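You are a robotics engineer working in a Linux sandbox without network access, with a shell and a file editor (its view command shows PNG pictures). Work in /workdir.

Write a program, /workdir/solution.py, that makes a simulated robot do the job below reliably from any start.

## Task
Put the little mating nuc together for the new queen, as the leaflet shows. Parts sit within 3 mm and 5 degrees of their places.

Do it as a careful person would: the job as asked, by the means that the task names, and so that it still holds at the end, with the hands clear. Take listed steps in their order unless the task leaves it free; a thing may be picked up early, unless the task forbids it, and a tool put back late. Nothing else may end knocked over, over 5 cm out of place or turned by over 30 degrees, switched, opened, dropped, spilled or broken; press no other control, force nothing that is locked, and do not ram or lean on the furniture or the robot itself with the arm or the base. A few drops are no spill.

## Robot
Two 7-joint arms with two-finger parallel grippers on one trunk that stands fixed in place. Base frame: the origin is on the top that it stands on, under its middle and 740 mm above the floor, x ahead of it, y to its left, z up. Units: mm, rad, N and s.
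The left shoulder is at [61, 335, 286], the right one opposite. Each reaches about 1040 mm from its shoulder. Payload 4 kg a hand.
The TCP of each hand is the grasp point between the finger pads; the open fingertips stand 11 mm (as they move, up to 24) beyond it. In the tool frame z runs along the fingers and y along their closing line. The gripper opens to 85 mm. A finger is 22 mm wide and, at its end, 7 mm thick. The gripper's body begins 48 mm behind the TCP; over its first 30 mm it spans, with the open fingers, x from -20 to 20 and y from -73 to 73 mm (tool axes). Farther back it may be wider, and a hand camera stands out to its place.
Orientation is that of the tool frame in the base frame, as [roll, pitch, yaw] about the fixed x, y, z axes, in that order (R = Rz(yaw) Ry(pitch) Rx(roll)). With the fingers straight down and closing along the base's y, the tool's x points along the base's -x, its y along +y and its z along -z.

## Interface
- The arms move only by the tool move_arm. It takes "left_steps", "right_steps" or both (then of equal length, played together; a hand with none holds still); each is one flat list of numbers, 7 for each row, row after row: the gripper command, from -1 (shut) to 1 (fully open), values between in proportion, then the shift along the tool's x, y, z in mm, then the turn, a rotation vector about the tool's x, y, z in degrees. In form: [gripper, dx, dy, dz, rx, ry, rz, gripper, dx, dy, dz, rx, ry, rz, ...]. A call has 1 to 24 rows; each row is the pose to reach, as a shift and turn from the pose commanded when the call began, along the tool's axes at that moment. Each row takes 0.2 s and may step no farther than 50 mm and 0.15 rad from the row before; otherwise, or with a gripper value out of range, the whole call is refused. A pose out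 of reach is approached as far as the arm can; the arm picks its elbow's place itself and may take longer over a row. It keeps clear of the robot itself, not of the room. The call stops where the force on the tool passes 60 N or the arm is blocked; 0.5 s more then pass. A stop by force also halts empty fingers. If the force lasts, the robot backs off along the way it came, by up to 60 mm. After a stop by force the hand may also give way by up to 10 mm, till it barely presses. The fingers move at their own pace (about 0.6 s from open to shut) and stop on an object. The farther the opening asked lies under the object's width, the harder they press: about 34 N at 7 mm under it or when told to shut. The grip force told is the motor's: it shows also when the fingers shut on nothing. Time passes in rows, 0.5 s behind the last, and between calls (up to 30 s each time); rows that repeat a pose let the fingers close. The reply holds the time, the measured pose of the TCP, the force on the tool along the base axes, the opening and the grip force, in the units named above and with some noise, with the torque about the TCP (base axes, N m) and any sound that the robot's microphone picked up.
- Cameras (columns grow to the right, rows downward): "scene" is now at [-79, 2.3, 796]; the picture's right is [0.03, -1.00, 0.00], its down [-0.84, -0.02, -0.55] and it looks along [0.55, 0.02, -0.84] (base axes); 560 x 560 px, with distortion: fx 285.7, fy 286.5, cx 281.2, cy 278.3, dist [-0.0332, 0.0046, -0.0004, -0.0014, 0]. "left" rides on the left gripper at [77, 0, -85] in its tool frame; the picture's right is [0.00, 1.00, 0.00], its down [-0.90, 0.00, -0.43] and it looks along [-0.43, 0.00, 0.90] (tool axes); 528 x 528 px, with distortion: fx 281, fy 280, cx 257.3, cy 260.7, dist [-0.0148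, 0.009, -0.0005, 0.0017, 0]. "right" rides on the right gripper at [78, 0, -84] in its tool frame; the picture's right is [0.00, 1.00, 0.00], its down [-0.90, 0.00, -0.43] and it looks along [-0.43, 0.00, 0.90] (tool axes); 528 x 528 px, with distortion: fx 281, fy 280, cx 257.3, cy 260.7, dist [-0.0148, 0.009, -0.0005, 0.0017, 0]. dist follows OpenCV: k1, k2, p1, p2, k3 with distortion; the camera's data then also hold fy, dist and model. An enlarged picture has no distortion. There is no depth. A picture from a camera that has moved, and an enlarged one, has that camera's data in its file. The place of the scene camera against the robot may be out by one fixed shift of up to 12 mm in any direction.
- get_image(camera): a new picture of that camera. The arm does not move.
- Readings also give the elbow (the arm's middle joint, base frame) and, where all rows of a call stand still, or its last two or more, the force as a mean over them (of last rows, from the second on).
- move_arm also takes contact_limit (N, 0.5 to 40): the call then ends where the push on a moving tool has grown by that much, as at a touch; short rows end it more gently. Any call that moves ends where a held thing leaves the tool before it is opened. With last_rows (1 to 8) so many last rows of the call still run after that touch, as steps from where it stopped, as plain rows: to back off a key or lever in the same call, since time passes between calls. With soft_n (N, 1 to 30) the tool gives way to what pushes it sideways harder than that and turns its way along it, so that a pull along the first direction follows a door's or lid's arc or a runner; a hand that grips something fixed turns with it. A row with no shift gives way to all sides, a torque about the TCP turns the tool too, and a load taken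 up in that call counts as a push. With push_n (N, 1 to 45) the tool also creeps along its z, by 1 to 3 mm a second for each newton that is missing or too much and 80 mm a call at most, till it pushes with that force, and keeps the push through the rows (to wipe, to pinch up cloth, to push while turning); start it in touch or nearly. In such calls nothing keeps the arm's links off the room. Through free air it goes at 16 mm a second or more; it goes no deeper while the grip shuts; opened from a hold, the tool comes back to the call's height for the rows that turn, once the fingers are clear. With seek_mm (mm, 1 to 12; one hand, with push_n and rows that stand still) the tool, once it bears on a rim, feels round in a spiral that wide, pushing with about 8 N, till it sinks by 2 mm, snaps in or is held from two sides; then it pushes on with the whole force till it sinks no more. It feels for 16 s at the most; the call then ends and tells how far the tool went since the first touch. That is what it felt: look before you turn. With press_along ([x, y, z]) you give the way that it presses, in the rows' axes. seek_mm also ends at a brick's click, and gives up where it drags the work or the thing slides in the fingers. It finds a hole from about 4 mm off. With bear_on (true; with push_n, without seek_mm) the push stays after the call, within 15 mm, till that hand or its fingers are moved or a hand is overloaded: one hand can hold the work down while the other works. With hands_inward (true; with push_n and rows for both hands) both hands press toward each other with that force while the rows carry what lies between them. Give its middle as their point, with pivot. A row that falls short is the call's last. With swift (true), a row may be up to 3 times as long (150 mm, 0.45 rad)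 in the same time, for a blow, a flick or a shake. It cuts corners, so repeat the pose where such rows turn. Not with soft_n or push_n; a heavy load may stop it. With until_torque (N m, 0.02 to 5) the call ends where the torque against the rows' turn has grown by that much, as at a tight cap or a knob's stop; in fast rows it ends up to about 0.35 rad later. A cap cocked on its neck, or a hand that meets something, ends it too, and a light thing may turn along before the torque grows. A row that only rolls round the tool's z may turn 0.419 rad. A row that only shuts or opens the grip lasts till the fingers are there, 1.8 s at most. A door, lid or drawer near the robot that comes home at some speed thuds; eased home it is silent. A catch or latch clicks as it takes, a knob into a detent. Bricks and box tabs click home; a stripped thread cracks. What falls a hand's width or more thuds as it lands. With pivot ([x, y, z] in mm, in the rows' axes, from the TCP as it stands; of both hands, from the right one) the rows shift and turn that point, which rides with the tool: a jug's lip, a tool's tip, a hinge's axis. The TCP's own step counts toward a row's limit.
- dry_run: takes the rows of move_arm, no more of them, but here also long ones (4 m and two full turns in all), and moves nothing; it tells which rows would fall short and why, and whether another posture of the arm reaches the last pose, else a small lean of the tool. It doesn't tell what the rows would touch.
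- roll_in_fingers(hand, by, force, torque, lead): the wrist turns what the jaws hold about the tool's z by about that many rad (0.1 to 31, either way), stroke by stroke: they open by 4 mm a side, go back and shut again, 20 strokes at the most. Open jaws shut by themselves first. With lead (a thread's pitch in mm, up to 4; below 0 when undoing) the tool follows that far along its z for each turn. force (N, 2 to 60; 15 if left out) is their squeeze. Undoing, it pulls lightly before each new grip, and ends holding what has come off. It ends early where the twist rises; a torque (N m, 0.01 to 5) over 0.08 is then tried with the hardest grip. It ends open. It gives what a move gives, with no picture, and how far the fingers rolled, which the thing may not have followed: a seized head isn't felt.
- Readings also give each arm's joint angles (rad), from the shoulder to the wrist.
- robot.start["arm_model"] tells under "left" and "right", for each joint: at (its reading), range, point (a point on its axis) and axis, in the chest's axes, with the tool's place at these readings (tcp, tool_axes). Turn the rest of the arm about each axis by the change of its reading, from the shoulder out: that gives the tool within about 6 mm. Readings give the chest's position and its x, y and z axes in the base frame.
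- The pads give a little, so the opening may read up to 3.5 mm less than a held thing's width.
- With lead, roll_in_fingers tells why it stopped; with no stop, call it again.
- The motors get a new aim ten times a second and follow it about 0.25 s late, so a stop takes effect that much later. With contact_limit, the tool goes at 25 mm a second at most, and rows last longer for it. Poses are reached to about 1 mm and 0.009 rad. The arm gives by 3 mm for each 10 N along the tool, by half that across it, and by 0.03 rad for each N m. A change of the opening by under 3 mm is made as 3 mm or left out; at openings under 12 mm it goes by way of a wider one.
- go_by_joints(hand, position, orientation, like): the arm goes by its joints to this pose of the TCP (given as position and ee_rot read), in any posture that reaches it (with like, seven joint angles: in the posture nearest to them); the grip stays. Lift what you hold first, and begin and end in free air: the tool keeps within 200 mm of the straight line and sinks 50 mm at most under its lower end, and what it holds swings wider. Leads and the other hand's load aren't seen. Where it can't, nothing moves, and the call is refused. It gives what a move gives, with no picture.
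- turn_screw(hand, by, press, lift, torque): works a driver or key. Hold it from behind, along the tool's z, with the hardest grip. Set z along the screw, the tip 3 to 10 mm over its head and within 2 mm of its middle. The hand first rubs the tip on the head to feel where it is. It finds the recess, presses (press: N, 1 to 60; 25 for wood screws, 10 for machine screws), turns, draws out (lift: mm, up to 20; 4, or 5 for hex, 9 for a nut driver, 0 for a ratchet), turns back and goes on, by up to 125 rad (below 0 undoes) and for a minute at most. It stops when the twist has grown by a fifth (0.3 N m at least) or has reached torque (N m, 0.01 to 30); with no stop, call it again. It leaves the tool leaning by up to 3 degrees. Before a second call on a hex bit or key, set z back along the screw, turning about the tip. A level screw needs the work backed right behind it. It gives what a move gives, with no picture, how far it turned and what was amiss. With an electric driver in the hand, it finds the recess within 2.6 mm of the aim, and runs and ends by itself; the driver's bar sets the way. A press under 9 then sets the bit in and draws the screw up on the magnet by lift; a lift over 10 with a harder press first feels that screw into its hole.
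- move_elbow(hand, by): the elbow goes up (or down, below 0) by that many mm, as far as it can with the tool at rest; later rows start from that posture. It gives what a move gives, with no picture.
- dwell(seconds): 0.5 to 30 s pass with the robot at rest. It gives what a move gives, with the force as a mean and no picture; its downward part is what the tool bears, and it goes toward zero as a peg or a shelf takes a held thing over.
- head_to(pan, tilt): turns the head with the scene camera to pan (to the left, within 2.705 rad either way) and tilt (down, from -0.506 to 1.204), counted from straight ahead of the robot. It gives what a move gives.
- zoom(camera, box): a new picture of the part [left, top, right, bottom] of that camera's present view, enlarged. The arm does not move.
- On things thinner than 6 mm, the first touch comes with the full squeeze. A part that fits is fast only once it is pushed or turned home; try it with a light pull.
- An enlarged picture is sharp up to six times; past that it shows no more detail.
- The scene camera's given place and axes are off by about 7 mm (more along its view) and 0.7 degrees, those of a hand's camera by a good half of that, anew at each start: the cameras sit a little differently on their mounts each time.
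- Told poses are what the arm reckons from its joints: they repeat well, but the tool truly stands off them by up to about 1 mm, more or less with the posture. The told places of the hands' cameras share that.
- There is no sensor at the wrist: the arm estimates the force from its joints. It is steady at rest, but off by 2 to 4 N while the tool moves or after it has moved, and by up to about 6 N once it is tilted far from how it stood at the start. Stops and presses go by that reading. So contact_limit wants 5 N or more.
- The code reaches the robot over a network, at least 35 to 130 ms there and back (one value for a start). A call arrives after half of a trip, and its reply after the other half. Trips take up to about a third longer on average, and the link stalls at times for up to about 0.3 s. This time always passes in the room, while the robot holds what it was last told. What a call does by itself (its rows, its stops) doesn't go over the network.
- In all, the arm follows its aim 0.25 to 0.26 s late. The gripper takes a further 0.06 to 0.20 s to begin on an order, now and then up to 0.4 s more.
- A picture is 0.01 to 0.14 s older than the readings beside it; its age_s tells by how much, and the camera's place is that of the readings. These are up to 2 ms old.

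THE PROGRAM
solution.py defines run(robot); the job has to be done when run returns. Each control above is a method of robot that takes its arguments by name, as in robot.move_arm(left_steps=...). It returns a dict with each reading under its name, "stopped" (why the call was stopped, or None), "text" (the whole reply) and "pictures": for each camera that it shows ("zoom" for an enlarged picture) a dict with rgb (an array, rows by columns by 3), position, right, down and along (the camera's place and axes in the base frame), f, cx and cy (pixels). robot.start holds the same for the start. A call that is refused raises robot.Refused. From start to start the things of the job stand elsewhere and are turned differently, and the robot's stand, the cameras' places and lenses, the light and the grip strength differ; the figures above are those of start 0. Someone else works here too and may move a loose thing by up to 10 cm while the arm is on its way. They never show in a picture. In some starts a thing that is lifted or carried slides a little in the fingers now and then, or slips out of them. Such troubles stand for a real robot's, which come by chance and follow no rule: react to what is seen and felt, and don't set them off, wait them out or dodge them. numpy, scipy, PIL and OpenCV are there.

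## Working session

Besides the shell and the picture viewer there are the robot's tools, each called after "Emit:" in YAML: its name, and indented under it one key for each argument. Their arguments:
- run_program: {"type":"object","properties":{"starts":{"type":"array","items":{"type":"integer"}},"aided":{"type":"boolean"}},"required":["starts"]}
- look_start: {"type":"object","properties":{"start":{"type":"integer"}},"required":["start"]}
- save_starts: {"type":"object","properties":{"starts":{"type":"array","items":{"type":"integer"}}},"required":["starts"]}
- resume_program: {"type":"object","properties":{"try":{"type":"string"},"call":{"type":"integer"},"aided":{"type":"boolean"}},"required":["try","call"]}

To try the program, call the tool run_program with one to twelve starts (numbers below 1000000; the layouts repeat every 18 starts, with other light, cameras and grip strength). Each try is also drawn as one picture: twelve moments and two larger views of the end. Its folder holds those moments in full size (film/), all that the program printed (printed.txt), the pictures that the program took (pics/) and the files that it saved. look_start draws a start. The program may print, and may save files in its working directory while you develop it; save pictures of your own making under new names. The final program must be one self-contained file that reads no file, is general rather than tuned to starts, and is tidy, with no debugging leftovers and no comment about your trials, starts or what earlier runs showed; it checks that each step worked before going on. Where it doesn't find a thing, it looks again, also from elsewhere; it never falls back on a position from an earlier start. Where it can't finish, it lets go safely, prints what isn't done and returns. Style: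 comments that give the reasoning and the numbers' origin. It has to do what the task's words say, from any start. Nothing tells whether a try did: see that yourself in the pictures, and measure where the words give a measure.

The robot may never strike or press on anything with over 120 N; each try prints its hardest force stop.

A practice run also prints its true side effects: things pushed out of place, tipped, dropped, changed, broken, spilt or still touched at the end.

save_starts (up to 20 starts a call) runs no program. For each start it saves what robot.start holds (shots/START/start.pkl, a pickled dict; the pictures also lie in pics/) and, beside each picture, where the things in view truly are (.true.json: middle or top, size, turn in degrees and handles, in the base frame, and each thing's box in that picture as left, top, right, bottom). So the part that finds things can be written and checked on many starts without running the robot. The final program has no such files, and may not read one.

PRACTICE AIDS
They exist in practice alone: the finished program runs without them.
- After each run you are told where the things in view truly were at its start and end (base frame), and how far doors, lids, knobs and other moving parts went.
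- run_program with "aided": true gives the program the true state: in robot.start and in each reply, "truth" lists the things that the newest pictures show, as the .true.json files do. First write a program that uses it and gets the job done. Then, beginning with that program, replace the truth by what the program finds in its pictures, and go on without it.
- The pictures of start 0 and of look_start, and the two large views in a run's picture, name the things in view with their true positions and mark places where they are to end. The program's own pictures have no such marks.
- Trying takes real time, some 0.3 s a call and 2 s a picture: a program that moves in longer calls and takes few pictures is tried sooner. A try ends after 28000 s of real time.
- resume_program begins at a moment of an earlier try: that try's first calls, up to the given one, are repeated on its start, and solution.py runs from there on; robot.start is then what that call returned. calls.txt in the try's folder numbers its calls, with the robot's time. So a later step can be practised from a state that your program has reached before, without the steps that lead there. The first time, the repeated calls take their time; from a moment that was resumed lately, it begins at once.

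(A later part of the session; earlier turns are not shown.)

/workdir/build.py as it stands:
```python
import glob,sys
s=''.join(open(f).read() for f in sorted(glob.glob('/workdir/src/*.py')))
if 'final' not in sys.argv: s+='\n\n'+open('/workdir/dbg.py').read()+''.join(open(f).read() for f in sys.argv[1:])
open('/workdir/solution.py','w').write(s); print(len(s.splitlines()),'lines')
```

```bash
cd /workdir && export OMP_NUM_THREADS=1 OPENBLAS_NUM_THREADS=1 && python mkres.py 011_start47 78 2 3 && python build.py res.py && cat res.py | cut -c1-200 | head -40; cat dbg.py | head -70
```

```text
resume at call 236
2330 lines

import base64, zlib
_ST, _STATE, _CAMS = pickle.loads(zlib.decompress(base64.b64decode("eJzt13l4VdW5OOAQCCDSVi210msVrVq0kEsGwij7KNSDRsC5VKsQyIEEQxIyMCiglSJSDip6lDrUorZ6aa0zKIietIoTStU64IiCogIKDnVALHefIRhU1N/v+tzn/vG+T56c
_CAP[0] = 1e9
class _Proxy:
    def __init__(self, r): self._r, self.start = r, _ST
    def __getattr__(self, k): return getattr(self._r, k)
def _run0(robot):
    job = Job(_Proxy(robot))
    for name, (m, c) in _CAMS.items():
        cam = job.scene if name == "scene" else job.arms[name].camera; cam.mount, cam.cast = m, c
    for t, (T, h) in zip((job.board, job.leaflet, job.body, *job.parts), _STATE):
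        t.T, t.holder = T, job.body if h == "body" else h
    pickle.dump((_STATE, _CAMS), open("survey.pk", "wb"))
    job.take_in(robot.dwell(seconds=0.5)); _CAP[0] = _S["clock"] + 600
    for a in job.arms.values(): a.asked = a.opening
    job.body.sure = True
    for p in job.parts: p.sure = False
    for step in job.steps[2:3]:
        if job.work_through([p for p in step if p.holder is not job.body]): break
    job.clear_away()
# ---- practice-only logging, appended to the program by build.py
import os, pickle, sys, time, warnings
warnings.filterwarnings("ignore", "Gimbal")
LOG = open("log.txt", "w")
def _f(T):
    return "None" if T is None else "(%.1f %.1f %.1f|%.1f %.1f %.1f)" % (*T[:3, 3], *Rotation.from_matrix(T[:3, :3]).as_euler("xyz", degrees=True))
def _who():
    f, names = sys._getframe(2), []
    while f and len(names) < 4:
        if f.f_code.co_name[0] not in "_<" and f.f_code.co_name not in ("run", "install", "work_through"):
            names.append(f.f_code.co_name)
        f = f.f_back
    return "<".join(names)
def _log(*a):
    print(*a, file=LOG, flush=True)
_S = dict(n=0, calls=0, clock=0); _CAP = [900]; _MOVES = []
_run0 = run
def run(robot):
    try:
        _run0(robot)
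    except KeyboardInterrupt:
        print("capped")
    finally:
        pickle.dump(_MOVES, open("moves.pk", "wb"))
def _wrap(cls, name):
    def deco(fn):
        old = getattr(cls, name)
        setattr(cls, name, lambda self, *a, **k: fn(old, self, *a, **k))
    return deco
@_wrap(Cell, "take_in")
def _take_in(old, self, reply):
    _S["calls"] += 1; _S["clock"] = reply["clock"]; _S["reply"] = reply
    return old(self, reply)
@_wrap(Cell, "play")
def _play(old, self, arm, rows, **k):
    stopped = "exc"
    if _S["clock"] > _CAP[0]:
        _CAP[0] = 1e9; raise KeyboardInterrupt
    _MOVES.append((arm.name, arm.T, rows[-1], k))
    try:
        stopped = old(self, arm, rows, **k)
        return stopped
    finally:
        r = _S["reply"]; _MOVES[-1] += (arm.T, stopped, _S["calls"])
        _log("#%d t%.0f %s %s n=%d" % (_S["calls"], _S["clock"], arm.name[0], _who(), len(rows)), _f(arm.T), "err", np.round(arm.T[:3, 3] - rows[-1][:3, 3], 1), "%.2f" % angle(arm.T, rows[-1]),
             "F", np.round(arm.force, 1), "o%.1f" % arm.opening, np.round(arm.q, 1) if len(rows) > 8 and not k else "", "STOP " + stopped[:90] if stopped else "")
@_wrap(Cell, "look")
def _look(old, self, arm, *a):
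    v = old(self, arm, *a)
    _S["n"] += 1; _S["calls"] += 1; v.n = _S["n"]
    cv2.imwrite("v%03d.png" % v.n, v.rgb[:, :, ::-1])
    pickle.dump(dict(f=v.f, centre=v.centre, told=v.told, camera=v.camera.name, mount=v.camera.mount, cast=v.camera.cast, tools=v.tools, openings=v.openings, balls=v.balls, state=_state(self)), open("v%03d.pk" % v.n, "wb"))
    _log("#%d view %d %s %s" % (_S["calls"], v.n, v.camera.name, _who()))
    return v
def _state(job):
    return [(t.T, "body" if t.holder is job.body else t.holder) for t in (job.board, job.leaflet, job.body, *job.parts)]
@_wrap(Watch, "track")
def _track(old, self, part, views, *a):
    before = part.T; score = old(self, part, views, *a)
    extra = "" if part is self.body else " inbody " + _f(inv(self.body.T) @ part.place(self.tools()))
    _log("   track", getattr(part, "name", "seen"), "%.2f" % score, "d%.1f" % displacement(part.shape, before, part.T), _f(part.T), extra)
    pickle.dump(_state(self), open("s%03d.pk" % views[-1].n, "wb"))
    return score
@_wrap(Watch, "track_held")
def _held(old, self, part, views, **k):
    before = part.T; slip = old(self, part, views, **k)
    _log("   track", part.name, "%.2f" % agreement(views, part, self.things()), "d%.1f" % displacement(part.shape, before, part.T), "SLIP %.1f" % slip if slip else "", "JOINT" if k.get("side") else "",
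         "slid " + _f(part.T @ part.grip.T), "inbody " + _f(inv(self.body.T) @ part.place(self.tools())))
    pickle.dump(_state(self), open("s%03d.pk" % views[-1].n, "wb"))
    return slip
```

Emit:
resume_program:
  try: "011_start47"
  call: 236

```text
start 47: the program ran to its end; ended at 685 s after 82 calls; force stops 0; side effects: none; picture: runs/014_start47/film.png
truly, at the start (base frame, mm): nuc body middle [411.0, 34.0, 63.0], turned -54.0 degrees; queen excluder middle [277.0, -275.0, 52.0], turned 45.0 degrees; fondant feeder middle [160.0, -81.0, 46.0], turned 13.0 degrees; comb frame middle [400.0, -152.0, 48.0], turned 45.0 degrees; comb frame middle [359.0, -193.0, 48.0], turned 45.0 degrees; comb frame middle [318.0, -234.0, 48.0], turned 45.0 degrees; entrance slide middle [585.0, -75.0, 16.0], turned 59.0 degrees; vent slide middle [534.0, 97.0, 12.0], turned 89.0 degrees; crown board middle [727.0, 157.0, 28.0], turned 45.0 degrees; cell plug middle [590.0, -25.0, 28.0], turned 45.0 degrees; feed hole cork middle [639.0, 23.0, 33.0], turned 45.0 degrees; nuc roof middle [609.0, 274.0, 36.0], turned 45.0 degrees; nuc leaflet middle [293.0, 302.0, 133.0], turned 52.0 degrees; nuc board middle [470.0, 25.0, 16.0], turned 45.0 degrees
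truly, at the end (base frame, mm): nuc body middle [414.0, 39.0, 63.0], turned -53.0 degrees; queen excluder middle [433.0, 21.0, 64.0], turned 127.0 degrees; fondant feeder middle [455.0, -9.0, 58.0], turned -53.0 degrees; comb frame middle [374.0, 99.0, 67.0], turned 127.0 degrees; comb frame middle [396.0, 69.0, 67.0], turned 127.0 degrees; comb frame middle [417.0, 40.0, 67.0], turned 127.0 degrees; entrance slide middle [587.0, -73.0, 17.0], turned 55.0 degrees; vent slide middle [536.0, 101.0, 12.0], turned 89.0 degrees; crown board middle [729.0, 161.0, 28.0], turned 45.0 degrees; cell plug middle [593.0, -20.0, 28.0], turned 45.0 degrees; feed hole cork middle [641.0, 28.0, 33.0], turned 45.0 degrees; nuc roof middle [612.0, 279.0, 36.0], turned 45.0 degrees; nuc leaflet middle [293.0, 302.0, 133.0], turned 52.0 degrees; red t-shirt middle [599.0, 554.0, 32.0], its own corners (two of the hem, then the upper outer ends) [[658.0, 502.0, 1.0], [601.0, 546.0, 1.0], [634.0, 659.0, 1.0], [584.0, 461.0, 1.0]], the middle of its top edge [556.0, 629.0, 5.0], 20% lying open
Trying again: there is no way to take the comb frame and put it in
Trying again: there is no way to take the comb frame and put it in
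Trying again: there is no way to take the comb frame and put it in
The comb frame is in.
```

```bash
cd /workdir && export OMP_NUM_THREADS=1 OPENBLAS_NUM_THREADS=1 && cut -c1-210 runs/014_start47/log.txt | grep -v "^#[0-9]* view" | head -70
```

```text
==== install comb frame
#2 t474 r travel<go_and_see<inspect<find n=2 (287.6 -19.0 164.3|-179.9 16.6 -180.0) err [-0.5 -0.2  0.1] 0.15 F [0.4 1.4 0.5] o84.8  
#5 t482 r travel<go_and_see<inspect<find n=35 (308.8 -78.9 153.3|179.7 31.3 -90.0) err [-0.8 -0.6 -0.3] 0.38 F [-1.   1.9  1.6] o84.8 [ 0.2  0.3 -0.1  2.4 -1.   0.6 -1. ] 
   best comb frame inspect<find 0.38 0.37 0.37 0.11 (273.0 -40.7 10.4|26.3 -86.6 -179.5)
   best comb frame inspect<find 0.38 0.36 0.12 0.12 (273.0 -40.7 10.4|25.7 -86.6 -178.9)
   best comb frame inspect<find 0.38 0.36 0.12 0.12 (273.0 -40.7 10.4|25.7 -86.6 -178.9)
== no plan 1.6s
== no plan 11.5s
!!!! Hemmed('there is no way to take the comb frame and put it in')
==== install comb frame
#7 t501 r travel<go_and_see<inspect<find n=5 (299.9 -36.7 162.4|-179.9 16.5 -119.7) err [ 0.6  0.5 -0.2] 0.30 F [0.1 1.5 0.4] o84.8  
#9 t504 r travel<go_and_see<inspect<find n=12 (361.4 -48.4 152.0|-179.7 31.8 -29.8) err [-0.1 -0.1  0.1] 0.41 F [-1.   0.7  2.6] o84.8 [ 0.4  0.6 -0.   1.7 -0.5  1.2 -0.7] 
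   best comb frame inspect<find 0.49 0.49 0.49 0.12 (273.1 -41.4 12.0|29.6 -87.7 177.6)
   best comb frame inspect<find 0.49 0.49 0.11 0.11 (273.1 -41.4 12.0|28.2 -87.7 179.0)
   best comb frame inspect<find 0.49 0.49 0.12 0.11 (273.1 -41.4 12.0|28.2 -87.7 179.0)
== no plan 1.1s
== no plan 11.4s
!!!! Hemmed('there is no way to take the comb frame and put it in')
==== install comb frame
#11 t521 r travel<go_and_see<find n=6 (361.4 -265.7 276.4|179.6 6.5 -0.3) err [-2.2 -0.2  1.3] 0.45 F [0.5 1.7 1. ] o84.8  
#13 t524 r travel<go_and_see<find n=12 (183.0 -84.5 275.3|179.7 6.4 90.1) err [ 1.6 -0.3  0.2] 0.35 F [-0.2  1.   0.9] o84.8 [ 0.7  0.1 -0.5  1.9  0.1  1.3  0.4] 
#15 t527 r travel<go_and_see<find n=9 (549.2 -26.9 272.7|-179.5 6.5 90.0) err [ 0.3 -0.5 -2.4] 0.49 F [-0.2  0.1  1.2] o84.8 [ 0.5  0.8 -0.3  0.9  0.3  1.6  0.9] 
#17 t530 r travel<park<free_arm_for<find n=10 (439.4 -418.4 349.6|179.6 -0.1 89.8) err [-0.6  1.6 -0.4] 0.49 F [-0.2  1.8  0.1] o84.8 [-0.3  0.2 -0.1  1.5  0.   1.4  1.8] 
#18 t534 l travel<go_and_see<find n=10 (348.8 30.1 258.5|179.7 21.7 -119.9) err [-0.4  2.2 -0.7] 0.39 F [ 1.2 -2.1 -0.7] o84.8 [1.1 0.4 0.1 1.6 0.3 1.4 1. ] 
#21 t542 l travel<go_and_see<find n=31 (717.4 233.9 260.8|180.0 21.8 120.0) err [-0.  -1.4  1.6] 0.33 F [ 3.  -2.2 -1.8] o84.8 [ 0.3  0.8  0.8  1.  -0.9  1.4 -1.8] 
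#23 t545 l travel<go_and_see<find n=8 (517.1 316.6 257.9|-179.8 21.6 179.9) err [-0.7  0.9 -1.3] 0.27 F [ 3.6 -1.8  0.3] o84.8  
#25 t547 l travel<park<find n=4 (440.6 419.0 350.9|179.8 0.1 -180.0) err [ 0.6 -1.   0.9] 0.29 F [ 1.6 -2.1 -0.6] o84.8  
   best comb frame spot<find 0.58 0.57 0.52 0.28 0.26 0.25 0.01 (274.7 -43.9 13.9|-27.9 87.7 -0.5)
#27 t554 r travel<go_and_see<inspect<find n=11 (309.8 -27.6 167.2|-179.7 6.3 90.1) err [-2.  -1.6  0.4] 0.39 F [ 0.5  1.3 -0.1] o84.8 [ 0.6  0.5 -0.4  1.8  0.3  1.   0.4] 
#29 t559 r travel<go_and_see<inspect<find n=20 (340.7 -72.1 154.7|-179.9 31.2 -59.8) err [-0.7  0.8  0. ] 0.37 F [0.1 1.3 0.9] o84.8 [ 0.3  0.5 -0.1  2.  -0.7  0.9 -0.9] 
   best comb frame inspect<find 0.49 0.48 0.48 0.16 (272.7 -40.8 11.4|43.3 -88.0 164.0)
   best comb frame inspect<find 0.48 0.48 0.12 0.12 (272.7 -40.7 11.3|-42.1 88.0 -14.9)
   best comb frame inspect<find 0.48 0.48 0.12 0.12 (272.7 -40.7 11.3|-41.9 88.0 -14.6)
== no plan 1.0s
== no plan 10.1s
#31 t577 r travel<park<make_room n=10 (440.4 -420.0 349.7|-179.9 0.0 -59.9) err [ 0.4  0.  -0.3] 0.10 F [ 0.7  0.9 -0.3] o84.8 [-0.   0.2  0.3  1.5 -0.   1.4 -0.8] 
#32 t582 l travel<make_room n=19 (369.3 -92.9 88.7|-179.8 -20.0 59.8) err [-1.4  0.3 -0.5] 0.22 F [ 1.7  0.5 -1.1] o0.0 [ 1.5  0.9  0.7  1.3 -0.2  1.2 -1.9] 
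#33 t584 l feel_to<make_room n=12 (380.1 -75.8 35.1|-179.8 -20.0 59.8) err [-0.5  0.2  0.4] 0.22 F [ 0.4 -1.4  0.9] o0.0  
#34 t587 l feel_to<make_room n=10 (337.5 -50.7 35.3|-179.8 -20.0 59.8) err [0.7 0.1 0.2] 0.00 F [ 2.1 -0.3  0.8] o0.0  
#35 t588 l make_room n=3 (332.1 -69.9 87.3|-179.9 -20.0 59.8) err [-0.4 -0.3  0.3] 0.11 F [ 2.1 -1.6 -0.6] o0.0  
!!!! Hemmed('there is no way to take the comb frame and put it in')
==== install comb frame
#36 t590 l travel<go_and_see<inspect<find n=6 (278.9 21.3 160.4|180.0 16.8 90.3) err [-0.9  0.1 -0.7] 0.42 F [ 2.8 -3.   0. ] o85.2  
#39 t598 l travel<go_and_see<inspect<find n=35 (220.6 -1.2 150.6|-179.9 31.5 180.0) err [ 0.7 -0.8  0.3] 0.11 F [ 2.6 -1.2 -0.3] o85.2 [1.6 0.4 0.  2.2 0.8 0.8 0.9] 
   best comb frame inspect<find 0.51 0.51 0.44 0.14 (233.0 -21.4 12.8|11.8 88.0 38.8)
   best comb frame inspect<find 0.50 0.50 0.16 0.13 (233.0 -21.3 12.8|-10.1 -88.0 -142.9)
   best comb frame inspect<find 0.50 0.50 0.16 0.13 (232.9 -21.3 12.8|-9.8 -88.0 -143.1)
== no plan 1.4s
== plan comb frame right w 78 85 cost 5.5 (16.9 12.1 38.8|-88.6 0.0 90.1) lean 3 12.9s
#41 t619 l travel<park<reach_for<pick n=14 (439.3 421.7 349.0|-179.9 -0.2 -120.0) err [-0.7  1.7 -1. ] 0.25 F [ 1.9 -2.2 -0.1] o85.2 [ 0.6  0.3  1.2  1.5 -0.3  1.5  2.6] 
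#42 t624 r travel<reach_for<pick n=14 (269.9 -17.5 86.0|-176.9 0.4 -63.0) err [ 0.1 -0.8  0.1] 0.28 F [-0.8  2.2 -0.3] o84.8 [ 0.9  0.5 -0.1  2.1  0.2  0.5 -2.3] 
   track comb frame 0.51 d2.5 (231.9 -20.1 13.6|27.4 -88.3 179.2)  inbody (-61.1 -185.3 4.1|29.1 -88.2 -129.1)
#44 t625 r close_on<pick n=2 (270.2 -13.6 53.2|-177.0 -0.6 -63.1) err [-0.1  0.2 -0.5] 0.26 F [-0.3  1.3  1.7] o84.8  
#45 t626 r feel_to<close_on<pick n=5 (271.5 -13.2 32.5|-176.9 -0.5 -63.1) err [0.  0.3 0.7] 0.21 F [-0.3  1.8  0.8] o84.8  
#46 t628 r feel_to<close_on<pick n=5 (271.5 -13.4 24.7|-176.9 -0.6 -63.1) err [-0.3  0.  -0.4] 0.17 F [0.6 1.7 0.5] o84.8  
#47 t629 r close_on<pick n=1 (271.4 -13.6 28.3|-176.9 -0.5 -63.1) err [ 0.1 -0.2  0.4] 0.11 F [0.5 1.5 0.3] o84.8  
#48 t630 r jaws<close_on<pick n=1 (271.4 -13.6 28.5|-176.9 -0.5 -63.1) err [0.  0.  0.2] 0.00 F [0.8 1.6 0.8] o78.0  
#49 t632 r feel_to<pick n=3 (271.2 -13.7 44.0|-176.8 -0.5 -63.1) err [-0.2 -0.1  0.5] 0.06 F [0.4 0.9 0.6] o78.0  
#50 t632 r travel<pick n=1 (271.8 -14.2 60.9|-177.4 -0.7 -63.2) err [ 0.4 -0.6 -0.6] 0.56 F [-0.2  2.3  0.2] o78.0  
   track comb frame 0.57 d1.4   slid (-0.9 -0.0 -2.6|0.0 0.4 -0.0) inbody (-61.1 -185.6 35.9|48.0 -88.2 -147.8)
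#52 t637 r travel<hand_over n=12 (563.0 -181.1 228.9|-141.8 27.1 -30.3) err [-2.2  0.8 -0. ] 0.37 F [0.2 0.5 0.8] o78.0 [-0.6  0.8 -0.9  1.5 -0.2  1.  -0.6] 
   track comb frame 0.53 d0.3   slid (-1.1 -0.1 -2.5|0.0 0.5 -0.1) inbody (248.9 -47.1 194.7|-39.9 -45.9 -36.3)
#54 t642 l travel<hand_over n=17 (552.3 -76.4 309.8|134.4 0.0 0.4) err [0.4 1.2 0.5] 0.29 F [ 3.4 -3.1  0.6] o23.6 [ 0.9  0.8  1.1  1.4 -1.5  1.6  0.2] 
   track seen 0.39 d3.4 (529.2 -188.5 203.2|-41.3 -45.3 -88.3)  inbody (251.2 -47.4 194.1|-41.2 -45.3 -35.0)
#56 t644 l close_on<hand_over n=3 (554.5 -104.5 285.6|134.5 1.1 0.9) err [ 0.5 -0.5 -0.5] 0.29 F [ 1.5 -2.  -0.2] o24.0  
#57 t646 l feel_to<close_on<hand_over n=5 (553.6 -119.3 270.3|134.4 1.0 0.9) err [-0.4  0.3 -0.3] 0.14 F [ 3.  -3.9  0.8] o23.6  
#58 t647 l jaws<close_on<hand_over n=1 (553.7 -119.3 270.5|134.4 1.0 0.9) err [0.1 0.  0.2] 0.00 F [ 3.4 -4.1  0.9] o12.0  
#59 t648 r jaws<hand_over n=1 (564.4 -182.2 230.0|-141.8 27.1 -30.4) err [ 1.2 -1.   1.1] 0.06 F [0.2 1.1 1.3] o85.2  
#60 t650 r hand_over n=4 (563.3 -232.1 278.7|-141.8 27.1 -30.4) err [-0.8  0.1 -0.3] 0.00 F [0.4 1.9 0.6] o85.2  
#61 t652 r travel<park<hand_over n=6 (440.1 -420.6 349.1|-179.9 0.3 -40.3) err [ 0.1 -0.6 -0.9] 0.52 F [-0.3  1.4  0.1] o85.2  
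```

```bash
cd /workdir && rm -rf /tmp/src_015 && cp -r src /tmp/src_015 && awk 'length>120' src/*.py; python build.py
```

```text
2309 lines
```

Emit:
run_program:
  starts: [54,55,56,57,58,59,60,61,62,63,64,65]

```text
start 54: the program ran to its end; ended at 564 s after 327 calls; force stops 0; side effects: none; picture: runs/015_start54/film.png
truly, at the start (base frame, mm): nuc body middle [438.0, 57.0, 63.0], turned 45.0 degrees; queen excluder middle [277.0, -275.0, 52.0], turned 45.0 degrees; fondant feeder middle [211.0, -114.0, 46.0], turned 69.0 degrees; comb frame middle [400.0, -152.0, 48.0], turned 45.0 degrees; comb frame middle [359.0, -193.0, 48.0], turned 45.0 degrees; comb frame middle [317.0, -234.0, 48.0], turned 45.0 degrees; entrance slide middle [525.0, -157.0, 7.0], turned 33.0 degrees; vent slide middle [540.0, -24.0, 13.0], turned -34.0 degrees; crown board middle [727.0, 157.0, 28.0], turned 45.0 degrees; cell plug middle [590.0, -25.0, 28.0], turned 45.0 degrees; feed hole cork middle [639.0, 23.0, 33.0], turned 45.0 degrees; nuc roof middle [637.0, 296.0, 36.0], turned 41.0 degrees; nuc leaflet middle [279.0, 272.0, 133.0], turned 37.0 degrees; nuc board middle [470.0, 25.0, 16.0], turned 45.0 degrees
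truly, at the end (base frame, mm): nuc body middle [439.0, 57.0, 63.0], turned 45.0 degrees; queen excluder middle [455.0, 78.0, 64.0], turned 45.0 degrees; fondant feeder middle [480.0, 102.0, 58.0], turned 45.0 degrees; comb frame middle [385.0, 10.0, 67.0], turned 45.0 degrees; comb frame middle [410.0, 35.0, 67.0], turned 45.0 degrees; comb frame middle [435.0, 60.0, 67.0], turned 45.0 degrees; entrance slide middle [459.0, -32.0, 54.0], turned 45.0 degrees; vent slide middle [528.0, 37.0, 54.0], turned 45.0 degrees; crown board middle [436.0, 62.0, 117.0], turned 45.0 degrees; cell plug middle [423.0, 49.0, 109.0], turned 52.0 degrees; feed hole cork middle [481.0, 106.0, 114.0], turned 25.0 degrees; nuc roof middle [436.0, 60.0, 133.0], turned 45.0 degrees; nuc leaflet middle [279.0, 272.0, 133.0], turned 37.0 degrees; red t-shirt middle [599.0, 554.0, 32.0], its own corners (two of the hem, then the upper outer ends) [[659.0, 502.0, 1.0], [601.0, 546.0, 1.0], [634.0, 659.0, 1.0], [584.0, 461.0, 1.0]], the middle of its top edge [556.0, 629.0, 5.0], 20% lying open
The queen excluder is in.
The feeder is in.
The comb frame is in.
Trying again: the comb frame has left the fingers
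The comb frame is in.
The comb frame is in.
The vent slide is in.
The entrance slide is in.
The crown board is in.
The cork is in.
The cell plug is in.
The roof is in.
The nuc is put together.

start 55: the program ran to its end; ended at 903 s after 546 calls; force stops 0; side effects: nuc frame is still touched; picture: runs/015_start55/film.png
truly, at the start (base frame, mm): nuc body middle [503.0, 34.0, 63.0], turned 45.0 degrees; queen excluder middle [277.0, -275.0, 52.0], turned 45.0 degrees; fondant feeder middle [178.0, -113.0, 46.0], turned -58.0 degrees; comb frame middle [400.0, -152.0, 48.0], turned 45.0 degrees; comb frame middle [359.0, -193.0, 48.0], turned 45.0 degrees; comb frame middle [318.0, -234.0, 48.0], turned 45.0 degrees; entrance slide middle [492.0, -132.0, 46.0], turned 45.0 degrees; vent slide middle [545.0, -79.0, 46.0], turned 45.0 degrees; crown board middle [727.0, 157.0, 28.0], turned 45.0 degrees; cell plug middle [590.0, -25.0, 28.0], turned 45.0 degrees; feed hole cork middle [639.0, 23.0, 33.0], turned 45.0 degrees; nuc roof middle [609.0, 274.0, 36.0], turned 45.0 degrees; nuc leaflet middle [306.0, 272.0, 133.0], turned 46.0 degrees; nuc board middle [470.0, 25.0, 16.0], turned 45.0 degrees
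truly, at the end (base frame, mm): nuc body middle [501.0, 38.0, 63.0], turned 44.0 degrees; queen excluder middle [517.0, 58.0, 64.0], turned 44.0 degrees; fondant feeder middle [542.0, 83.0, 58.0], turned -136.0 degrees; comb frame middle [472.0, 15.0, 54.0], turned -57.0 degrees; comb frame middle [471.0, 18.0, 118.0], turned 45.0 degrees; comb frame middle [317.0, -234.0, 48.0], turned 45.0 degrees; entrance slide middle [492.0, -131.0, 46.0], turned 45.0 degrees; vent slide middle [545.0, -78.0, 46.0], turned 45.0 degrees; crown board middle [727.0, 157.0, 28.0], turned 45.0 degrees; cell plug middle [590.0, -25.0, 28.0], turned 45.0 degrees; feed hole cork middle [638.0, 24.0, 33.0], turned 45.0 degrees; nuc roof middle [609.0, 275.0, 36.0], turned 45.0 degrees; nuc board middle [470.0, 25.0, 16.0], turned 45.0 degrees; nuc leaflet middle [306.0, 272.0, 133.0], turned 46.0 degrees
The queen excluder is in.
The feeder is in.
Trying again: the comb frame has left the fingers
Trying again: the comb frame does not go in
Trying again: the comb frame does not go in
Trying again: the comb frame does not go in
Trying again: the comb frame does not go in
Trying again: the comb frame does not go in
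capped

start 56: the program ran to its end; ended at 623 s after 330 calls; force stops 0; side effects: none; picture: runs/015_start56/film.png
truly, at the start (base frame, mm): nuc body middle [421.0, 95.0, 63.0], turned 56.0 degrees; queen excluder middle [277.0, -275.0, 52.0], turned 45.0 degrees; fondant feeder middle [211.0, -122.0, 46.0], turned -136.0 degrees; comb frame middle [400.0, -152.0, 48.0], turned 45.0 degrees; comb frame middle [359.0, -193.0, 48.0], turned 45.0 degrees; comb frame middle [317.0, -234.0, 48.0], turned 45.0 degrees; entrance slide middle [329.0, -67.0, 12.0], turned 145.0 degrees; vent slide middle [503.0, -47.0, 17.0], turned 159.0 degrees; crown board middle [727.0, 157.0, 28.0], turned 45.0 degrees; cell plug middle [564.0, 7.0, 19.0], turned 46.0 degrees; feed hole cork middle [639.0, 23.0, 33.0], turned 45.0 degrees; nuc roof middle [610.0, 274.0, 36.0], turned 45.0 degrees; nuc leaflet middle [233.0, 258.0, 133.0], turned 43.0 degrees; nuc board middle [470.0, 25.0, 16.0], turned 45.0 degrees
truly, at the end (base frame, mm): nuc body middle [421.0, 95.0, 63.0], turned 56.0 degrees; queen excluder middle [433.0, 118.0, 64.0], turned 56.0 degrees; fondant feeder middle [454.0, 148.0, 58.0], turned -124.0 degrees; comb frame middle [377.0, 38.0, 67.0], turned 56.0 degrees; comb frame middle [398.0, 67.0, 67.0], turned 56.0 degrees; comb frame middle [419.0, 97.0, 67.0], turned 56.0 degrees; entrance slide middle [458.0, 11.0, 54.0], turned 56.0 degrees; vent slide middle [512.0, 90.0, 54.0], turned 56.0 degrees; crown board middle [418.0, 97.0, 117.0], turned 56.0 degrees; cell plug middle [408.0, 83.0, 109.0], turned -163.0 degrees; feed hole cork middle [454.0, 149.0, 114.0], turned 55.0 degrees; nuc roof middle [418.0, 97.0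, 133.0], turned 56.0 degrees; nuc leaflet middle [233.0, 258.0, 133.0], turned 43.0 degrees; red t-shirt middle [599.0, 554.0, 32.0], its own corners (two of the hem, then the upper outer ends) [[659.0, 502.0, 1.0], [601.0, 546.0, 1.0], [634.0, 659.0, 1.0], [584.0, 461.0, 1.0]], the middle of its top edge [556.0, 629.0, 5.0], 20% lying open
The queen excluder is in.
The feeder is in.
The comb frame is in.
The comb frame is in.
The comb frame is in.
The vent slide is in.
The entrance slide is in.
The crown board is in.
The cork is in.
The cell plug is in.
The roof is in.
The nuc is put together.

start 57: the program ran to its end; ended at 540 s after 335 calls; force stops 0; side effects: none; picture: runs/015_start57/film.png
truly, at the start (base frame, mm): nuc body middle [386.0, -45.0, 63.0], turned 157.0 degrees; queen excluder middle [699.0, -218.0, 52.0], turned 135.0 degrees; fondant feeder middle [517.0, -254.0, 46.0], turned -25.0 degrees; comb frame middle [576.0, -95.0, 48.0], turned 135.0 degrees; comb frame middle [617.0, -136.0, 48.0], turned 135.0 degrees; comb frame middle [658.0, -177.0, 48.0], turned 135.0 degrees; entrance slide middle [579.0, 22.0, 13.0], turned 84.0 degrees; vent slide middle [503.0, 51.0, 46.0], turned 135.0 degrees; crown board middle [267.0, 232.0, 28.0], turned 135.0 degrees; cell plug middle [449.0, 96.0, 28.0], turned 135.0 degrees; feed hole cork middle [401.0, 144.0, 33.0], turned 135.0 degrees; nuc roof middle [150.0, 115.0, 36.0], turned 135.0 degrees; nuc leaflet middle [196.0, -228.0, 133.0], turned 136.0 degrees; nuc board middle [400.0, -25.0, 16.0], turned 135.0 degrees
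truly, at the end (base frame, mm): nuc body middle [386.0, -45.0, 63.0], turned 157.0 degrees; queen excluder middle [360.0, -39.0, 64.0], turned 157.0 degrees; fondant feeder middle [326.0, -24.0, 58.0], turned -23.0 degrees; comb frame middle [451.0, -76.0, 67.0], turned -23.0 degrees; comb frame middle [418.0, -62.0, 67.0], turned 157.0 degrees; comb frame middle [383.0, -50.0, 67.0], turned 158.0 degrees; entrance slide middle [460.0, 8.0, 54.0], turned 157.0 degrees; vent slide middle [370.0, 45.0, 54.0], turned 157.0 degrees; crown board middle [384.0, -49.0, 117.0], turned 157.0 degrees; cell plug middle [400.0, -55.0, 109.0], turned 127.0 degrees; feed hole cork middle [325.0, -24.0, 114.0], turned 128.0 degrees; nuc roof middle [384.0, -47.0, 133.0], turned 157.0 degrees; nuc leaflet middle [196.0, -228.0, 133.0], turned 136.0 degrees
The queen excluder is in.
The feeder is in.
The comb frame is in.
The comb frame is in.
The comb frame is in.
The vent slide is in.
The entrance slide is in.
The crown board is in.
The cork is in.
The cell plug is in.
The roof is in.
The nuc is put together.

start 58: the program ran to its end; ended at 534 s after 305 calls; force stops 0; side effects: none; picture: runs/015_start58/film.png
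truly, at the start (base frame, mm): nuc body middle [442.0, 76.0, 63.0], turned 45.0 degrees; queen excluder middle [283.0, -257.0, 52.0], turned 45.0 degrees; fondant feeder middle [189.0, -154.0, 46.0], turned 100.0 degrees; comb frame middle [405.0, -134.0, 48.0], turned 45.0 degrees; comb frame middle [364.0, -175.0, 48.0], turned 45.0 degrees; comb frame middle [323.0, -216.0, 48.0], turned 45.0 degrees; entrance slide middle [426.0, -241.0, 7.0], turned 12.0 degrees; vent slide middle [512.0, -21.0, 12.0], turned -10.0 degrees; crown board middle [730.0, 177.0, 28.0], turned 45.0 degrees; cell plug middle [560.0, 18.0, 26.0], turned -86.0 degrees; feed hole cork middle [643.0, 43.0, 33.0], turned 45.0 degrees; nuc roof middle [612.0, 294.0, 36.0], turned 45.0 degrees; nuc leaflet middle [223.0, 230.0, 133.0], turned 51.0 degrees; nuc board middle [474.0, 43.0, 16.0], turned 45.0 degrees
truly, at the end (base frame, mm): nuc body middle [442.0, 76.0, 63.0], turned 45.0 degrees; fondant feeder middle [484.0, 123.0, 58.0], turned 45.0 degrees; comb frame middle [388.0, 28.0, 67.0], turned 45.0 degrees; comb frame middle [413.0, 54.0, 67.0], turned 45.0 degrees; entrance slide middle [463.0, -13.0, 54.0], turned 45.0 degrees; vent slide middle [531.0, 55.0, 54.0], turned 45.0 degrees; crown board middle [439.0, 78.0, 117.0], turned 46.0 degrees; cell plug middle [427.0, 65.0, 109.0], turned -102.0 degrees; feed hole cork middle [483.0, 123.0, 114.0], turned 45.0 degrees; nuc roof middle [439.0, 77.0, 133.0], turned 45.0 degrees; red t-shirt middle [599.0, 554.0, 32.0], its own corners (two of the hem, then the upper outer ends) [[659.0, 502.0, 1.0], [601.0, 546.0, 1.0], [634.0, 659.0, 1.0], [584.0, 461.0, 1.0]], the middle of its top edge [556.0, 629.0, 5.0], 20% lying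 open; nuc leaflet middle [223.0, 230.0, 133.0], turned 51.0 degrees
The queen excluder is in.
The feeder is in.
The comb frame is in.
The comb frame is in.
The comb frame is in.
The vent slide is in.
The entrance slide is in.
The crown board is in.
The cork is in.
The cell plug is in.
The roof is in.
The nuc is put together.

start 59: the program ran to its end; ended at 529 s after 313 calls; force stops 0; side effects: none; picture: runs/015_start59/film.png
truly, at the start (base frame, mm): nuc body middle [438.0, 57.0, 63.0], turned 45.0 degrees; queen excluder middle [277.0, -275.0, 52.0], turned 45.0 degrees; fondant feeder middle [139.0, -83.0, 46.0], turned 38.0 degrees; comb frame middle [400.0, -152.0, 48.0], turned 45.0 degrees; comb frame middle [359.0, -193.0, 48.0], turned 45.0 degrees; comb frame middle [317.0, -234.0, 48.0], turned 45.0 degrees; entrance slide middle [346.0, -344.0, 7.0], turned 112.0 degrees; vent slide middle [503.0, -33.0, 18.0], turned 51.0 degrees; crown board middle [727.0, 157.0, 28.0], turned 45.0 degrees; cell plug middle [590.0, -25.0, 28.0], turned 45.0 degrees; feed hole cork middle [639.0, 23.0, 33.0], turned 45.0 degrees; nuc roof middle [610.0, 274.0, 36.0], turned 45.0 degrees; nuc board middle [470.0, 25.0, 16.0], turned 45.0 degrees; nuc leaflet middle [267.0, 280.0, 133.0], turned 52.0 degrees
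truly, at the end (base frame, mm): nuc body middle [438.0, 57.0, 63.0], turned 45.0 degrees; comb frame middle [384.0, 9.0, 67.0], turned 45.0 degrees; comb frame middle [410.0, 35.0, 67.0], turned 45.0 degrees; entrance slide middle [459.0, -31.0, 54.0], turned 45.0 degrees; vent slide middle [526.0, 36.0, 54.0], turned 45.0 degrees; crown board middle [435.0, 60.0, 117.0], turned 45.0 degrees; cell plug middle [423.0, 47.0, 109.0], turned 45.0 degrees; feed hole cork middle [479.0, 104.0, 114.0], turned 45.0 degrees; nuc roof middle [436.0, 59.0, 133.0], turned 45.0 degrees; nuc leaflet middle [267.0, 280.0, 133.0], turned 52.0 degrees; red t-shirt middle [599.0, 554.0, 32.0], its own corners (two of the hem, then the upper outer ends) [[659.0, 502.0, 1.0], [601.0, 546.0, 1.0], [634.0, 659.0, 1.0], [584.0, 461.0, 1.0]], the middle of its top edge [556.0, 629.0, 5.0], 20% lying open
The queen excluder is in.
The feeder is in.
The comb frame is in.
The comb frame is in.
The comb frame is in.
The vent slide is in.
The entrance slide is in.
The crown board is in.
The cork is in.
The cell plug is in.
The roof is in.
The nuc is put together.

start 60: the program ran to its end; ended at 563 s after 307 calls; force stops 0; side effects: none; picture: runs/015_start60/film.png
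truly, at the start (base frame, mm): nuc body middle [450.0, 55.0, 63.0], turned 47.0 degrees; queen excluder middle [303.0, -283.0, 52.0], turned 47.0 degrees; fondant feeder middle [186.0, -152.0, 46.0], turned 33.0 degrees; comb frame middle [421.0, -156.0, 48.0], turned 47.0 degrees; comb frame middle [382.0, -199.0, 48.0], turned 47.0 degrees; comb frame middle [342.0, -241.0, 48.0], turned 47.0 degrees; entrance slide middle [339.0, -89.0, 12.0], turned 23.0 degrees; vent slide middle [489.0, -63.0, 15.0], turned 6.0 degrees; crown board middle [735.0, 166.0, 28.0], turned 47.0 degrees; cell plug middle [544.0, -46.0, 26.0], turned -27.0 degrees; feed hole cork middle [652.0, 29.0, 33.0], turned 47.0 degrees; nuc roof middle [668.0, 324.0, 36.0], turned -128.0 degrees; nuc leaflet middle [217.0, 205.0, 133.0], turned 40.0 degrees; nuc board middle [484.0, 24.0, 16.0], turned 47.0 degrees
truly, at the end (base frame, mm): nuc body middle [451.0, 55.0, 63.0], turned 47.0 degrees; fondant feeder middle [490.0, 102.0, 58.0], turned 48.0 degrees; comb frame middle [399.0, 4.0, 67.0], turned 48.0 degrees; comb frame middle [424.0, 31.0, 67.0], turned 47.0 degrees; entrance slide middle [475.0, -33.0, 54.0], turned 47.0 degrees; vent slide middle [540.0, 37.0, 54.0], turned 47.0 degrees; crown board middle [447.0, 57.0, 117.0], turned 47.0 degrees; cell plug middle [436.0, 44.0, 109.0], turned -40.0 degrees; feed hole cork middle [489.0, 104.0, 114.0], turned 47.0 degrees; nuc roof middle [447.0, 56.0, 133.0], turned -133.0 degrees; red t-shirt middle [599.0, 554.0, 32.0], its own corners (two of the hem, then the upper outer ends) [[659.0, 502.0, 1.0], [601.0, 546.0, 1.0], [634.0, 659.0, 1.0], [584.0, 461.0, 1.0]], the middle of its top edge [556.0, 629.0, 5.0], 20% lying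 open; nuc leaflet middle [217.0, 205.0, 133.0], turned 40.0 degrees
The queen excluder is in.
The feeder is in.
The comb frame is in.
The comb frame is in.
The comb frame is in.
The vent slide is in.
The entrance slide is in.
The crown board is in.
The cork is in.
The cell plug is in.
The roof is in.
The nuc is put together.

start 61: the program ran to its end; ended at 630 s after 342 calls; force stops 0; side effects: none; picture: runs/015_start61/film.png
truly, at the start (base frame, mm): nuc body middle [419.0, 0.0, 63.0], turned 90.0 degrees; queen excluder middle [540.0, -348.0, 52.0], turned 90.0 degrees; fondant feeder middle [379.0, -372.0, 46.0], turned -117.0 degrees; comb frame middle [540.0, -175.0, 48.0], turned 90.0 degrees; comb frame middle [540.0, -233.0, 48.0], turned 90.0 degrees; comb frame middle [540.0, -291.0, 48.0], turned 90.0 degrees; entrance slide middle [591.0, -95.0, 46.0], turned 90.0 degrees; vent slide middle [546.0, 10.0, 22.0], turned -19.0 degrees; crown board middle [553.0, 275.0, 28.0], turned 90.0 degrees; cell plug middle [530.0, 97.0, 26.0], turned -128.0 degrees; feed hole cork middle [585.0, 118.0, 33.0], turned 90.0 degrees; nuc roof middle [387.0, 275.0, 36.0], turned 90.0 degrees; nuc board middle [465.0, 0.0, 16.0], turned 90.0 degrees; nuc leaflet middle [163.0, -47.0, 133.0], turned 88.0 degrees
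truly, at the end (base frame, mm): nuc body middle [419.0, 0.0, 63.0], turned 90.0 degrees; comb frame middle [414.0, -72.0, 67.0], turned 90.0 degrees; comb frame middle [414.0, -36.0, 67.0], turned 90.0 degrees; comb frame middle [415.0, 0.0, 67.0], turned 90.0 degrees; entrance slide middle [497.0, -48.0, 53.0], turned 90.0 degrees; vent slide middle [497.0, 48.0, 54.0], turned 90.0 degrees; crown board middle [415.0, 0.0, 117.0], turned 90.0 degrees; cell plug middle [416.0, -18.0, 109.0], turned -138.0 degrees; feed hole cork middle [415.0, 62.0, 114.0], turned 90.0 degrees; nuc roof middle [415.0, -1.0, 133.0], turned 90.0 degrees; red t-shirt middle [182.0, 466.0, 32.0], its own corners (two of the hem, then the upper outer ends) [[261.0, 470.0, 1.0], [189.0, 462.0, 1.0], [133.0, 564.0, 1.0], [237.0, 389.0, 1.0]], the middle of its top edge [98.0, 488.0, 5.0], 20% lying open
The queen excluder is in.
The feeder is in.
The comb frame is in.
The comb frame is in.
The comb frame is in.
Trying again: the vent slide can't be put in as it was held
The entrance slide is in.
Trying again: the vent slide can't be put in as it was held
The vent slide is in.
The crown board is in.
The cork is in.
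The cell plug is in.
The roof is in.
The nuc is put together.

start 62: the program ran to its end; ended at 357 s after 157 calls; force stops 0; side effects: none; picture: runs/015_start62/film.png
truly, at the start (base frame, mm): nuc body middle [438.0, 57.0, 63.0], turned 45.0 degrees; queen excluder middle [277.0, -275.0, 52.0], turned 45.0 degrees; fondant feeder middle [166.0, -129.0, 46.0], turned -53.0 degrees; comb frame middle [400.0, -152.0, 48.0], turned 45.0 degrees; comb frame middle [359.0, -193.0, 48.0], turned 45.0 degrees; comb frame middle [317.0, -234.0, 48.0], turned 45.0 degrees; entrance slide middle [484.0, -188.0, 7.0], turned 103.0 degrees; vent slide middle [498.0, -64.0, 20.0], turned 165.0 degrees; crown board middle [727.0, 157.0, 28.0], turned 45.0 degrees; cell plug middle [537.0, -6.0, 26.0], turned 170.0 degrees; feed hole cork middle [639.0, 23.0, 33.0], turned 45.0 degrees; nuc roof middle [610.0, 274.0, 36.0], turned 45.0 degrees; nuc leaflet middle [196.0, 209.0, 133.0], turned 38.0 degrees; nuc board middle [470.0, 25.0, 16.0], turned 45.0 degrees
truly, at the end (base frame, mm): nuc body middle [438.0, 57.0, 63.0], turned 45.0 degrees; queen excluder middle [453.0, 78.0, 64.0], turned 45.0 degrees; fondant feeder middle [162.0, -142.0, 37.0], turned -24.0 degrees; comb frame middle [400.0, -152.0, 48.0], turned 45.0 degrees; comb frame middle [359.0, -193.0, 48.0], turned 45.0 degrees; comb frame middle [317.0, -234.0, 48.0], turned 45.0 degrees; entrance slide middle [484.0, -188.0, 7.0], turned 103.0 degrees; vent slide middle [498.0, -64.0, 20.0], turned 165.0 degrees; crown board middle [727.0, 157.0, 28.0], turned 45.0 degrees; cell plug middle [537.0, -6.0, 26.0], turned 170.0 degrees; feed hole cork middle [639.0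, 23.0, 33.0], turned 45.0 degrees; nuc roof middle [610.0, 274.0, 36.0], turned 45.0 degrees; red t-shirt middle [599.0, 554.0, 32.0], its own corners (two of the hem, then the upper outer ends) [[659.0, 502.0, 1.0], [601.0, 546.0, 1.0], [634.0, 659.0, 1.0], [584.0, 461.0, 1.0]], the middle of its top edge [556.0, 629.0, 5.0], 20% lying open; nuc leaflet middle [196.0, 209.0, 133.0], turned 38.0 degrees
Trying again: the queen excluder has left the fingers
The queen excluder is in.
Trying again: the feeder has left the fingers
Trying again: there is no way to take the feeder and put it in
Trying again: there is no way to take the feeder and put it in
Trying again: there is no way to take the feeder and put it in
Trying again: there is no way to take the feeder and put it in
Trying again: there is no way to take the feeder and put it in
Trying again: there is no way to take the feeder and put it in
Trying again: there is no way to take the feeder and put it in
Trying again: there is no way to take the feeder and put it in
Not done: feeder, comb frame, comb frame, comb frame, vent slide, entrance slide, crown board, cork, cell plug, roof

start 63: the program ran to its end; ended at 561 s after 313 calls; force stops 0; side effects: none; picture: runs/015_start63/film.png
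truly, at the start (base frame, mm): nuc body middle [419.0, 100.0, 63.0], turned 90.0 degrees; queen excluder middle [540.0, -248.0, 52.0], turned 90.0 degrees; fondant feeder middle [374.0, -213.0, 46.0], turned -172.0 degrees; comb frame middle [540.0, -75.0, 48.0], turned 90.0 degrees; comb frame middle [540.0, -133.0, 48.0], turned 90.0 degrees; comb frame middle [540.0, -191.0, 48.0], turned 90.0 degrees; entrance slide middle [424.0, -85.0, 12.0], turned -71.0 degrees; vent slide middle [538.0, 108.0, 12.0], turned 2.0 degrees; crown board middle [553.0, 375.0, 28.0], turned 90.0 degrees; cell plug middle [520.0, 168.0, 26.0], turned -38.0 degrees; feed hole cork middle [585.0, 218.0, 33.0], turned 90.0 degrees; nuc roof middle [395.0, 382.0, 36.0], turned 93.0 degrees; nuc board middle [465.0, 100.0, 16.0], turned 90.0 degrees; nuc leaflet middle [178.0, 19.0, 133.0], turned 86.0 degrees
truly, at the end (base frame, mm): nuc body middle [419.0, 100.0, 63.0], turned 90.0 degrees; comb frame middle [416.0, 28.0, 67.0], turned 90.0 degrees; vent slide middle [497.0, 147.0, 54.0], turned 90.0 degrees; crown board middle [416.0, 99.0, 117.0], turned 90.0 degrees; cell plug middle [417.0, 81.0, 109.0], turned -50.0 degrees; feed hole cork middle [416.0, 162.0, 114.0], turned 90.0 degrees; nuc roof middle [416.0, 99.0, 133.0], turned 90.0 degrees; red t-shirt middle [182.0, 566.0, 32.0], its own corners (two of the hem, then the upper outer ends) [[261.0, 570.0, 1.0], [189.0, 562.0, 1.0], [133.0, 664.0, 1.0], [237.0, 489.0, 1.0]], the middle of its top edge [98.0, 588.0, 5.0], 20% lying open
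The queen excluder is in.
The feeder is in.
The comb frame is in.
The comb frame is in.
The comb frame is in.
The vent slide is in.
The entrance slide is in.
The crown board is in.
The cork is in.
The cell plug is in.
The roof is in.
The nuc is put together.

start 64: the program ran to its end; ended at 499 s after 293 calls; force stops 0; side effects: none; picture: runs/015_start64/film.png
truly, at the start (base frame, mm): nuc body middle [438.0, 57.0, 63.0], turned 45.0 degrees; queen excluder middle [277.0, -275.0, 52.0], turned 45.0 degrees; fondant feeder middle [167.0, -34.0, 44.0], turned 49.0 degrees; comb frame middle [400.0, -152.0, 48.0], turned 45.0 degrees; comb frame middle [359.0, -193.0, 48.0], turned 45.0 degrees; comb frame middle [318.0, -234.0, 48.0], turned 45.0 degrees; entrance slide middle [327.0, -106.0, 12.0], turned -49.0 degrees; vent slide middle [545.0, -79.0, 46.0], turned 45.0 degrees; crown board middle [727.0, 157.0, 28.0], turned 45.0 degrees; cell plug middle [549.0, 1.0, 26.0], turned -12.0 degrees; feed hole cork middle [639.0, 23.0, 33.0], turned 45.0 degrees; nuc roof middle [609.0, 274.0, 36.0], turned 45.0 degrees; nuc leaflet middle [281.0, 246.0, 133.0], turned 45.0 degrees; nuc board middle [470.0, 25.0, 16.0], turned 45.0 degrees
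truly, at the end (base frame, mm): nuc body middle [438.0, 57.0, 63.0], turned 45.0 degrees; fondant feeder middle [481.0, 105.0, 58.0], turned 45.0 degrees; comb frame middle [385.0, 9.0, 67.0], turned 45.0 degrees; comb frame middle [410.0, 34.0, 67.0], turned 45.0 degrees; entrance slide middle [459.0, -31.0, 54.0], turned 45.0 degrees; vent slide middle [527.0, 37.0, 54.0], turned 45.0 degrees; crown board middle [435.0, 60.0, 117.0], turned 45.0 degrees; cell plug middle [423.0, 47.0, 109.0], turned 2.0 degrees; feed hole cork middle [480.0, 104.0, 114.0], turned 44.0 degrees; nuc roof middle [435.0, 60.0, 133.0], turned 45.0 degrees; nuc leaflet middle [281.0, 246.0, 133.0], turned 45.0 degrees; red t-shirt middle [599.0, 554.0, 32.0], its own corners (two of the hem, then the upper outer ends) [[658.0, 502.0, 1.0], [601.0, 546.0, 1.0], [634.0, 659.0, 1.0], [584.0, 461.0, 1.0]], the middle of its top edge [556.0, 629.0, 5.0], 20% lying open
The queen excluder is in.
The feeder is in.
The comb frame is in.
The comb frame is in.
The comb frame is in.
The vent slide is in.
The entrance slide is in.
The crown board is in.
The cork is in.
The cell plug is in.
The roof is in.
The nuc is put together.

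start 65: the program ran to its end; ended at 684 s after 381 calls; force stops 0; side effects: none; picture: runs/015_start65/film.png
truly, at the start (base frame, mm): nuc body middle [411.0, 34.0, 63.0], turned -54.0 degrees; queen excluder middle [277.0, -275.0, 52.0], turned 45.0 degrees; fondant feeder middle [160.0, -81.0, 46.0], turned 13.0 degrees; comb frame middle [400.0, -152.0, 48.0], turned 45.0 degrees; comb frame middle [359.0, -193.0, 48.0], turned 45.0 degrees; comb frame middle [318.0, -234.0, 48.0], turned 45.0 degrees; entrance slide middle [585.0, -75.0, 16.0], turned 59.0 degrees; vent slide middle [534.0, 97.0, 12.0], turned 89.0 degrees; crown board middle [727.0, 157.0, 28.0], turned 45.0 degrees; cell plug middle [590.0, -25.0, 28.0], turned 45.0 degrees; feed hole cork middle [639.0, 23.0, 33.0], turned 45.0 degrees; nuc roof middle [609.0, 274.0, 36.0], turned 45.0 degrees; nuc leaflet middle [293.0, 302.0, 133.0], turned 52.0 degrees; nuc board middle [470.0, 25.0, 16.0], turned 45.0 degrees
truly, at the end (base frame, mm): nuc body middle [411.0, 35.0, 63.0], turned -54.0 degrees; queen excluder middle [431.0, 16.0, 64.0], turned 126.0 degrees; fondant feeder middle [453.0, -14.0, 58.0], turned -53.0 degrees; comb frame middle [372.0, 96.0, 67.0], turned 127.0 degrees; comb frame middle [393.0, 66.0, 67.0], turned 126.0 degrees; comb frame middle [415.0, 37.0, 67.0], turned 127.0 degrees; entrance slide middle [320.0, 27.0, 54.0], turned -54.0 degrees; vent slide middle [377.0, -50.0, 54.0], turned -54.0 degrees; crown board middle [414.0, 38.0, 117.0], turned -53.0 degrees; cell plug middle [403.0, 51.0, 109.0], turned 50.0 degrees; feed hole cork middle [451.0, -13.0, 114.0], turned 37.0 degrees; nuc roof middle [415.0, 37.0, 133.0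], turned -54.0 degrees; nuc leaflet middle [293.0, 302.0, 133.0], turned 52.0 degrees; red t-shirt middle [599.0, 554.0, 32.0], its own corners (two of the hem, then the upper outer ends) [[658.0, 502.0, 1.0], [601.0, 546.0, 1.0], [634.0, 659.0, 1.0], [584.0, 461.0, 1.0]], the middle of its top edge [556.0, 629.0, 5.0], 20% lying open
Trying again: the queen excluder has left the fingers
The queen excluder is in.
The feeder is in.
The comb frame is in.
The comb frame is in.
The comb frame is in.
The vent slide is in.
The entrance slide is in.
The crown board is in.
The cork is in.
The cell plug is in.
Trying again: the nuc body is not where it was
Trying again: the roof can't be put in as it was held
The roof is in.
The nuc is put together.
```

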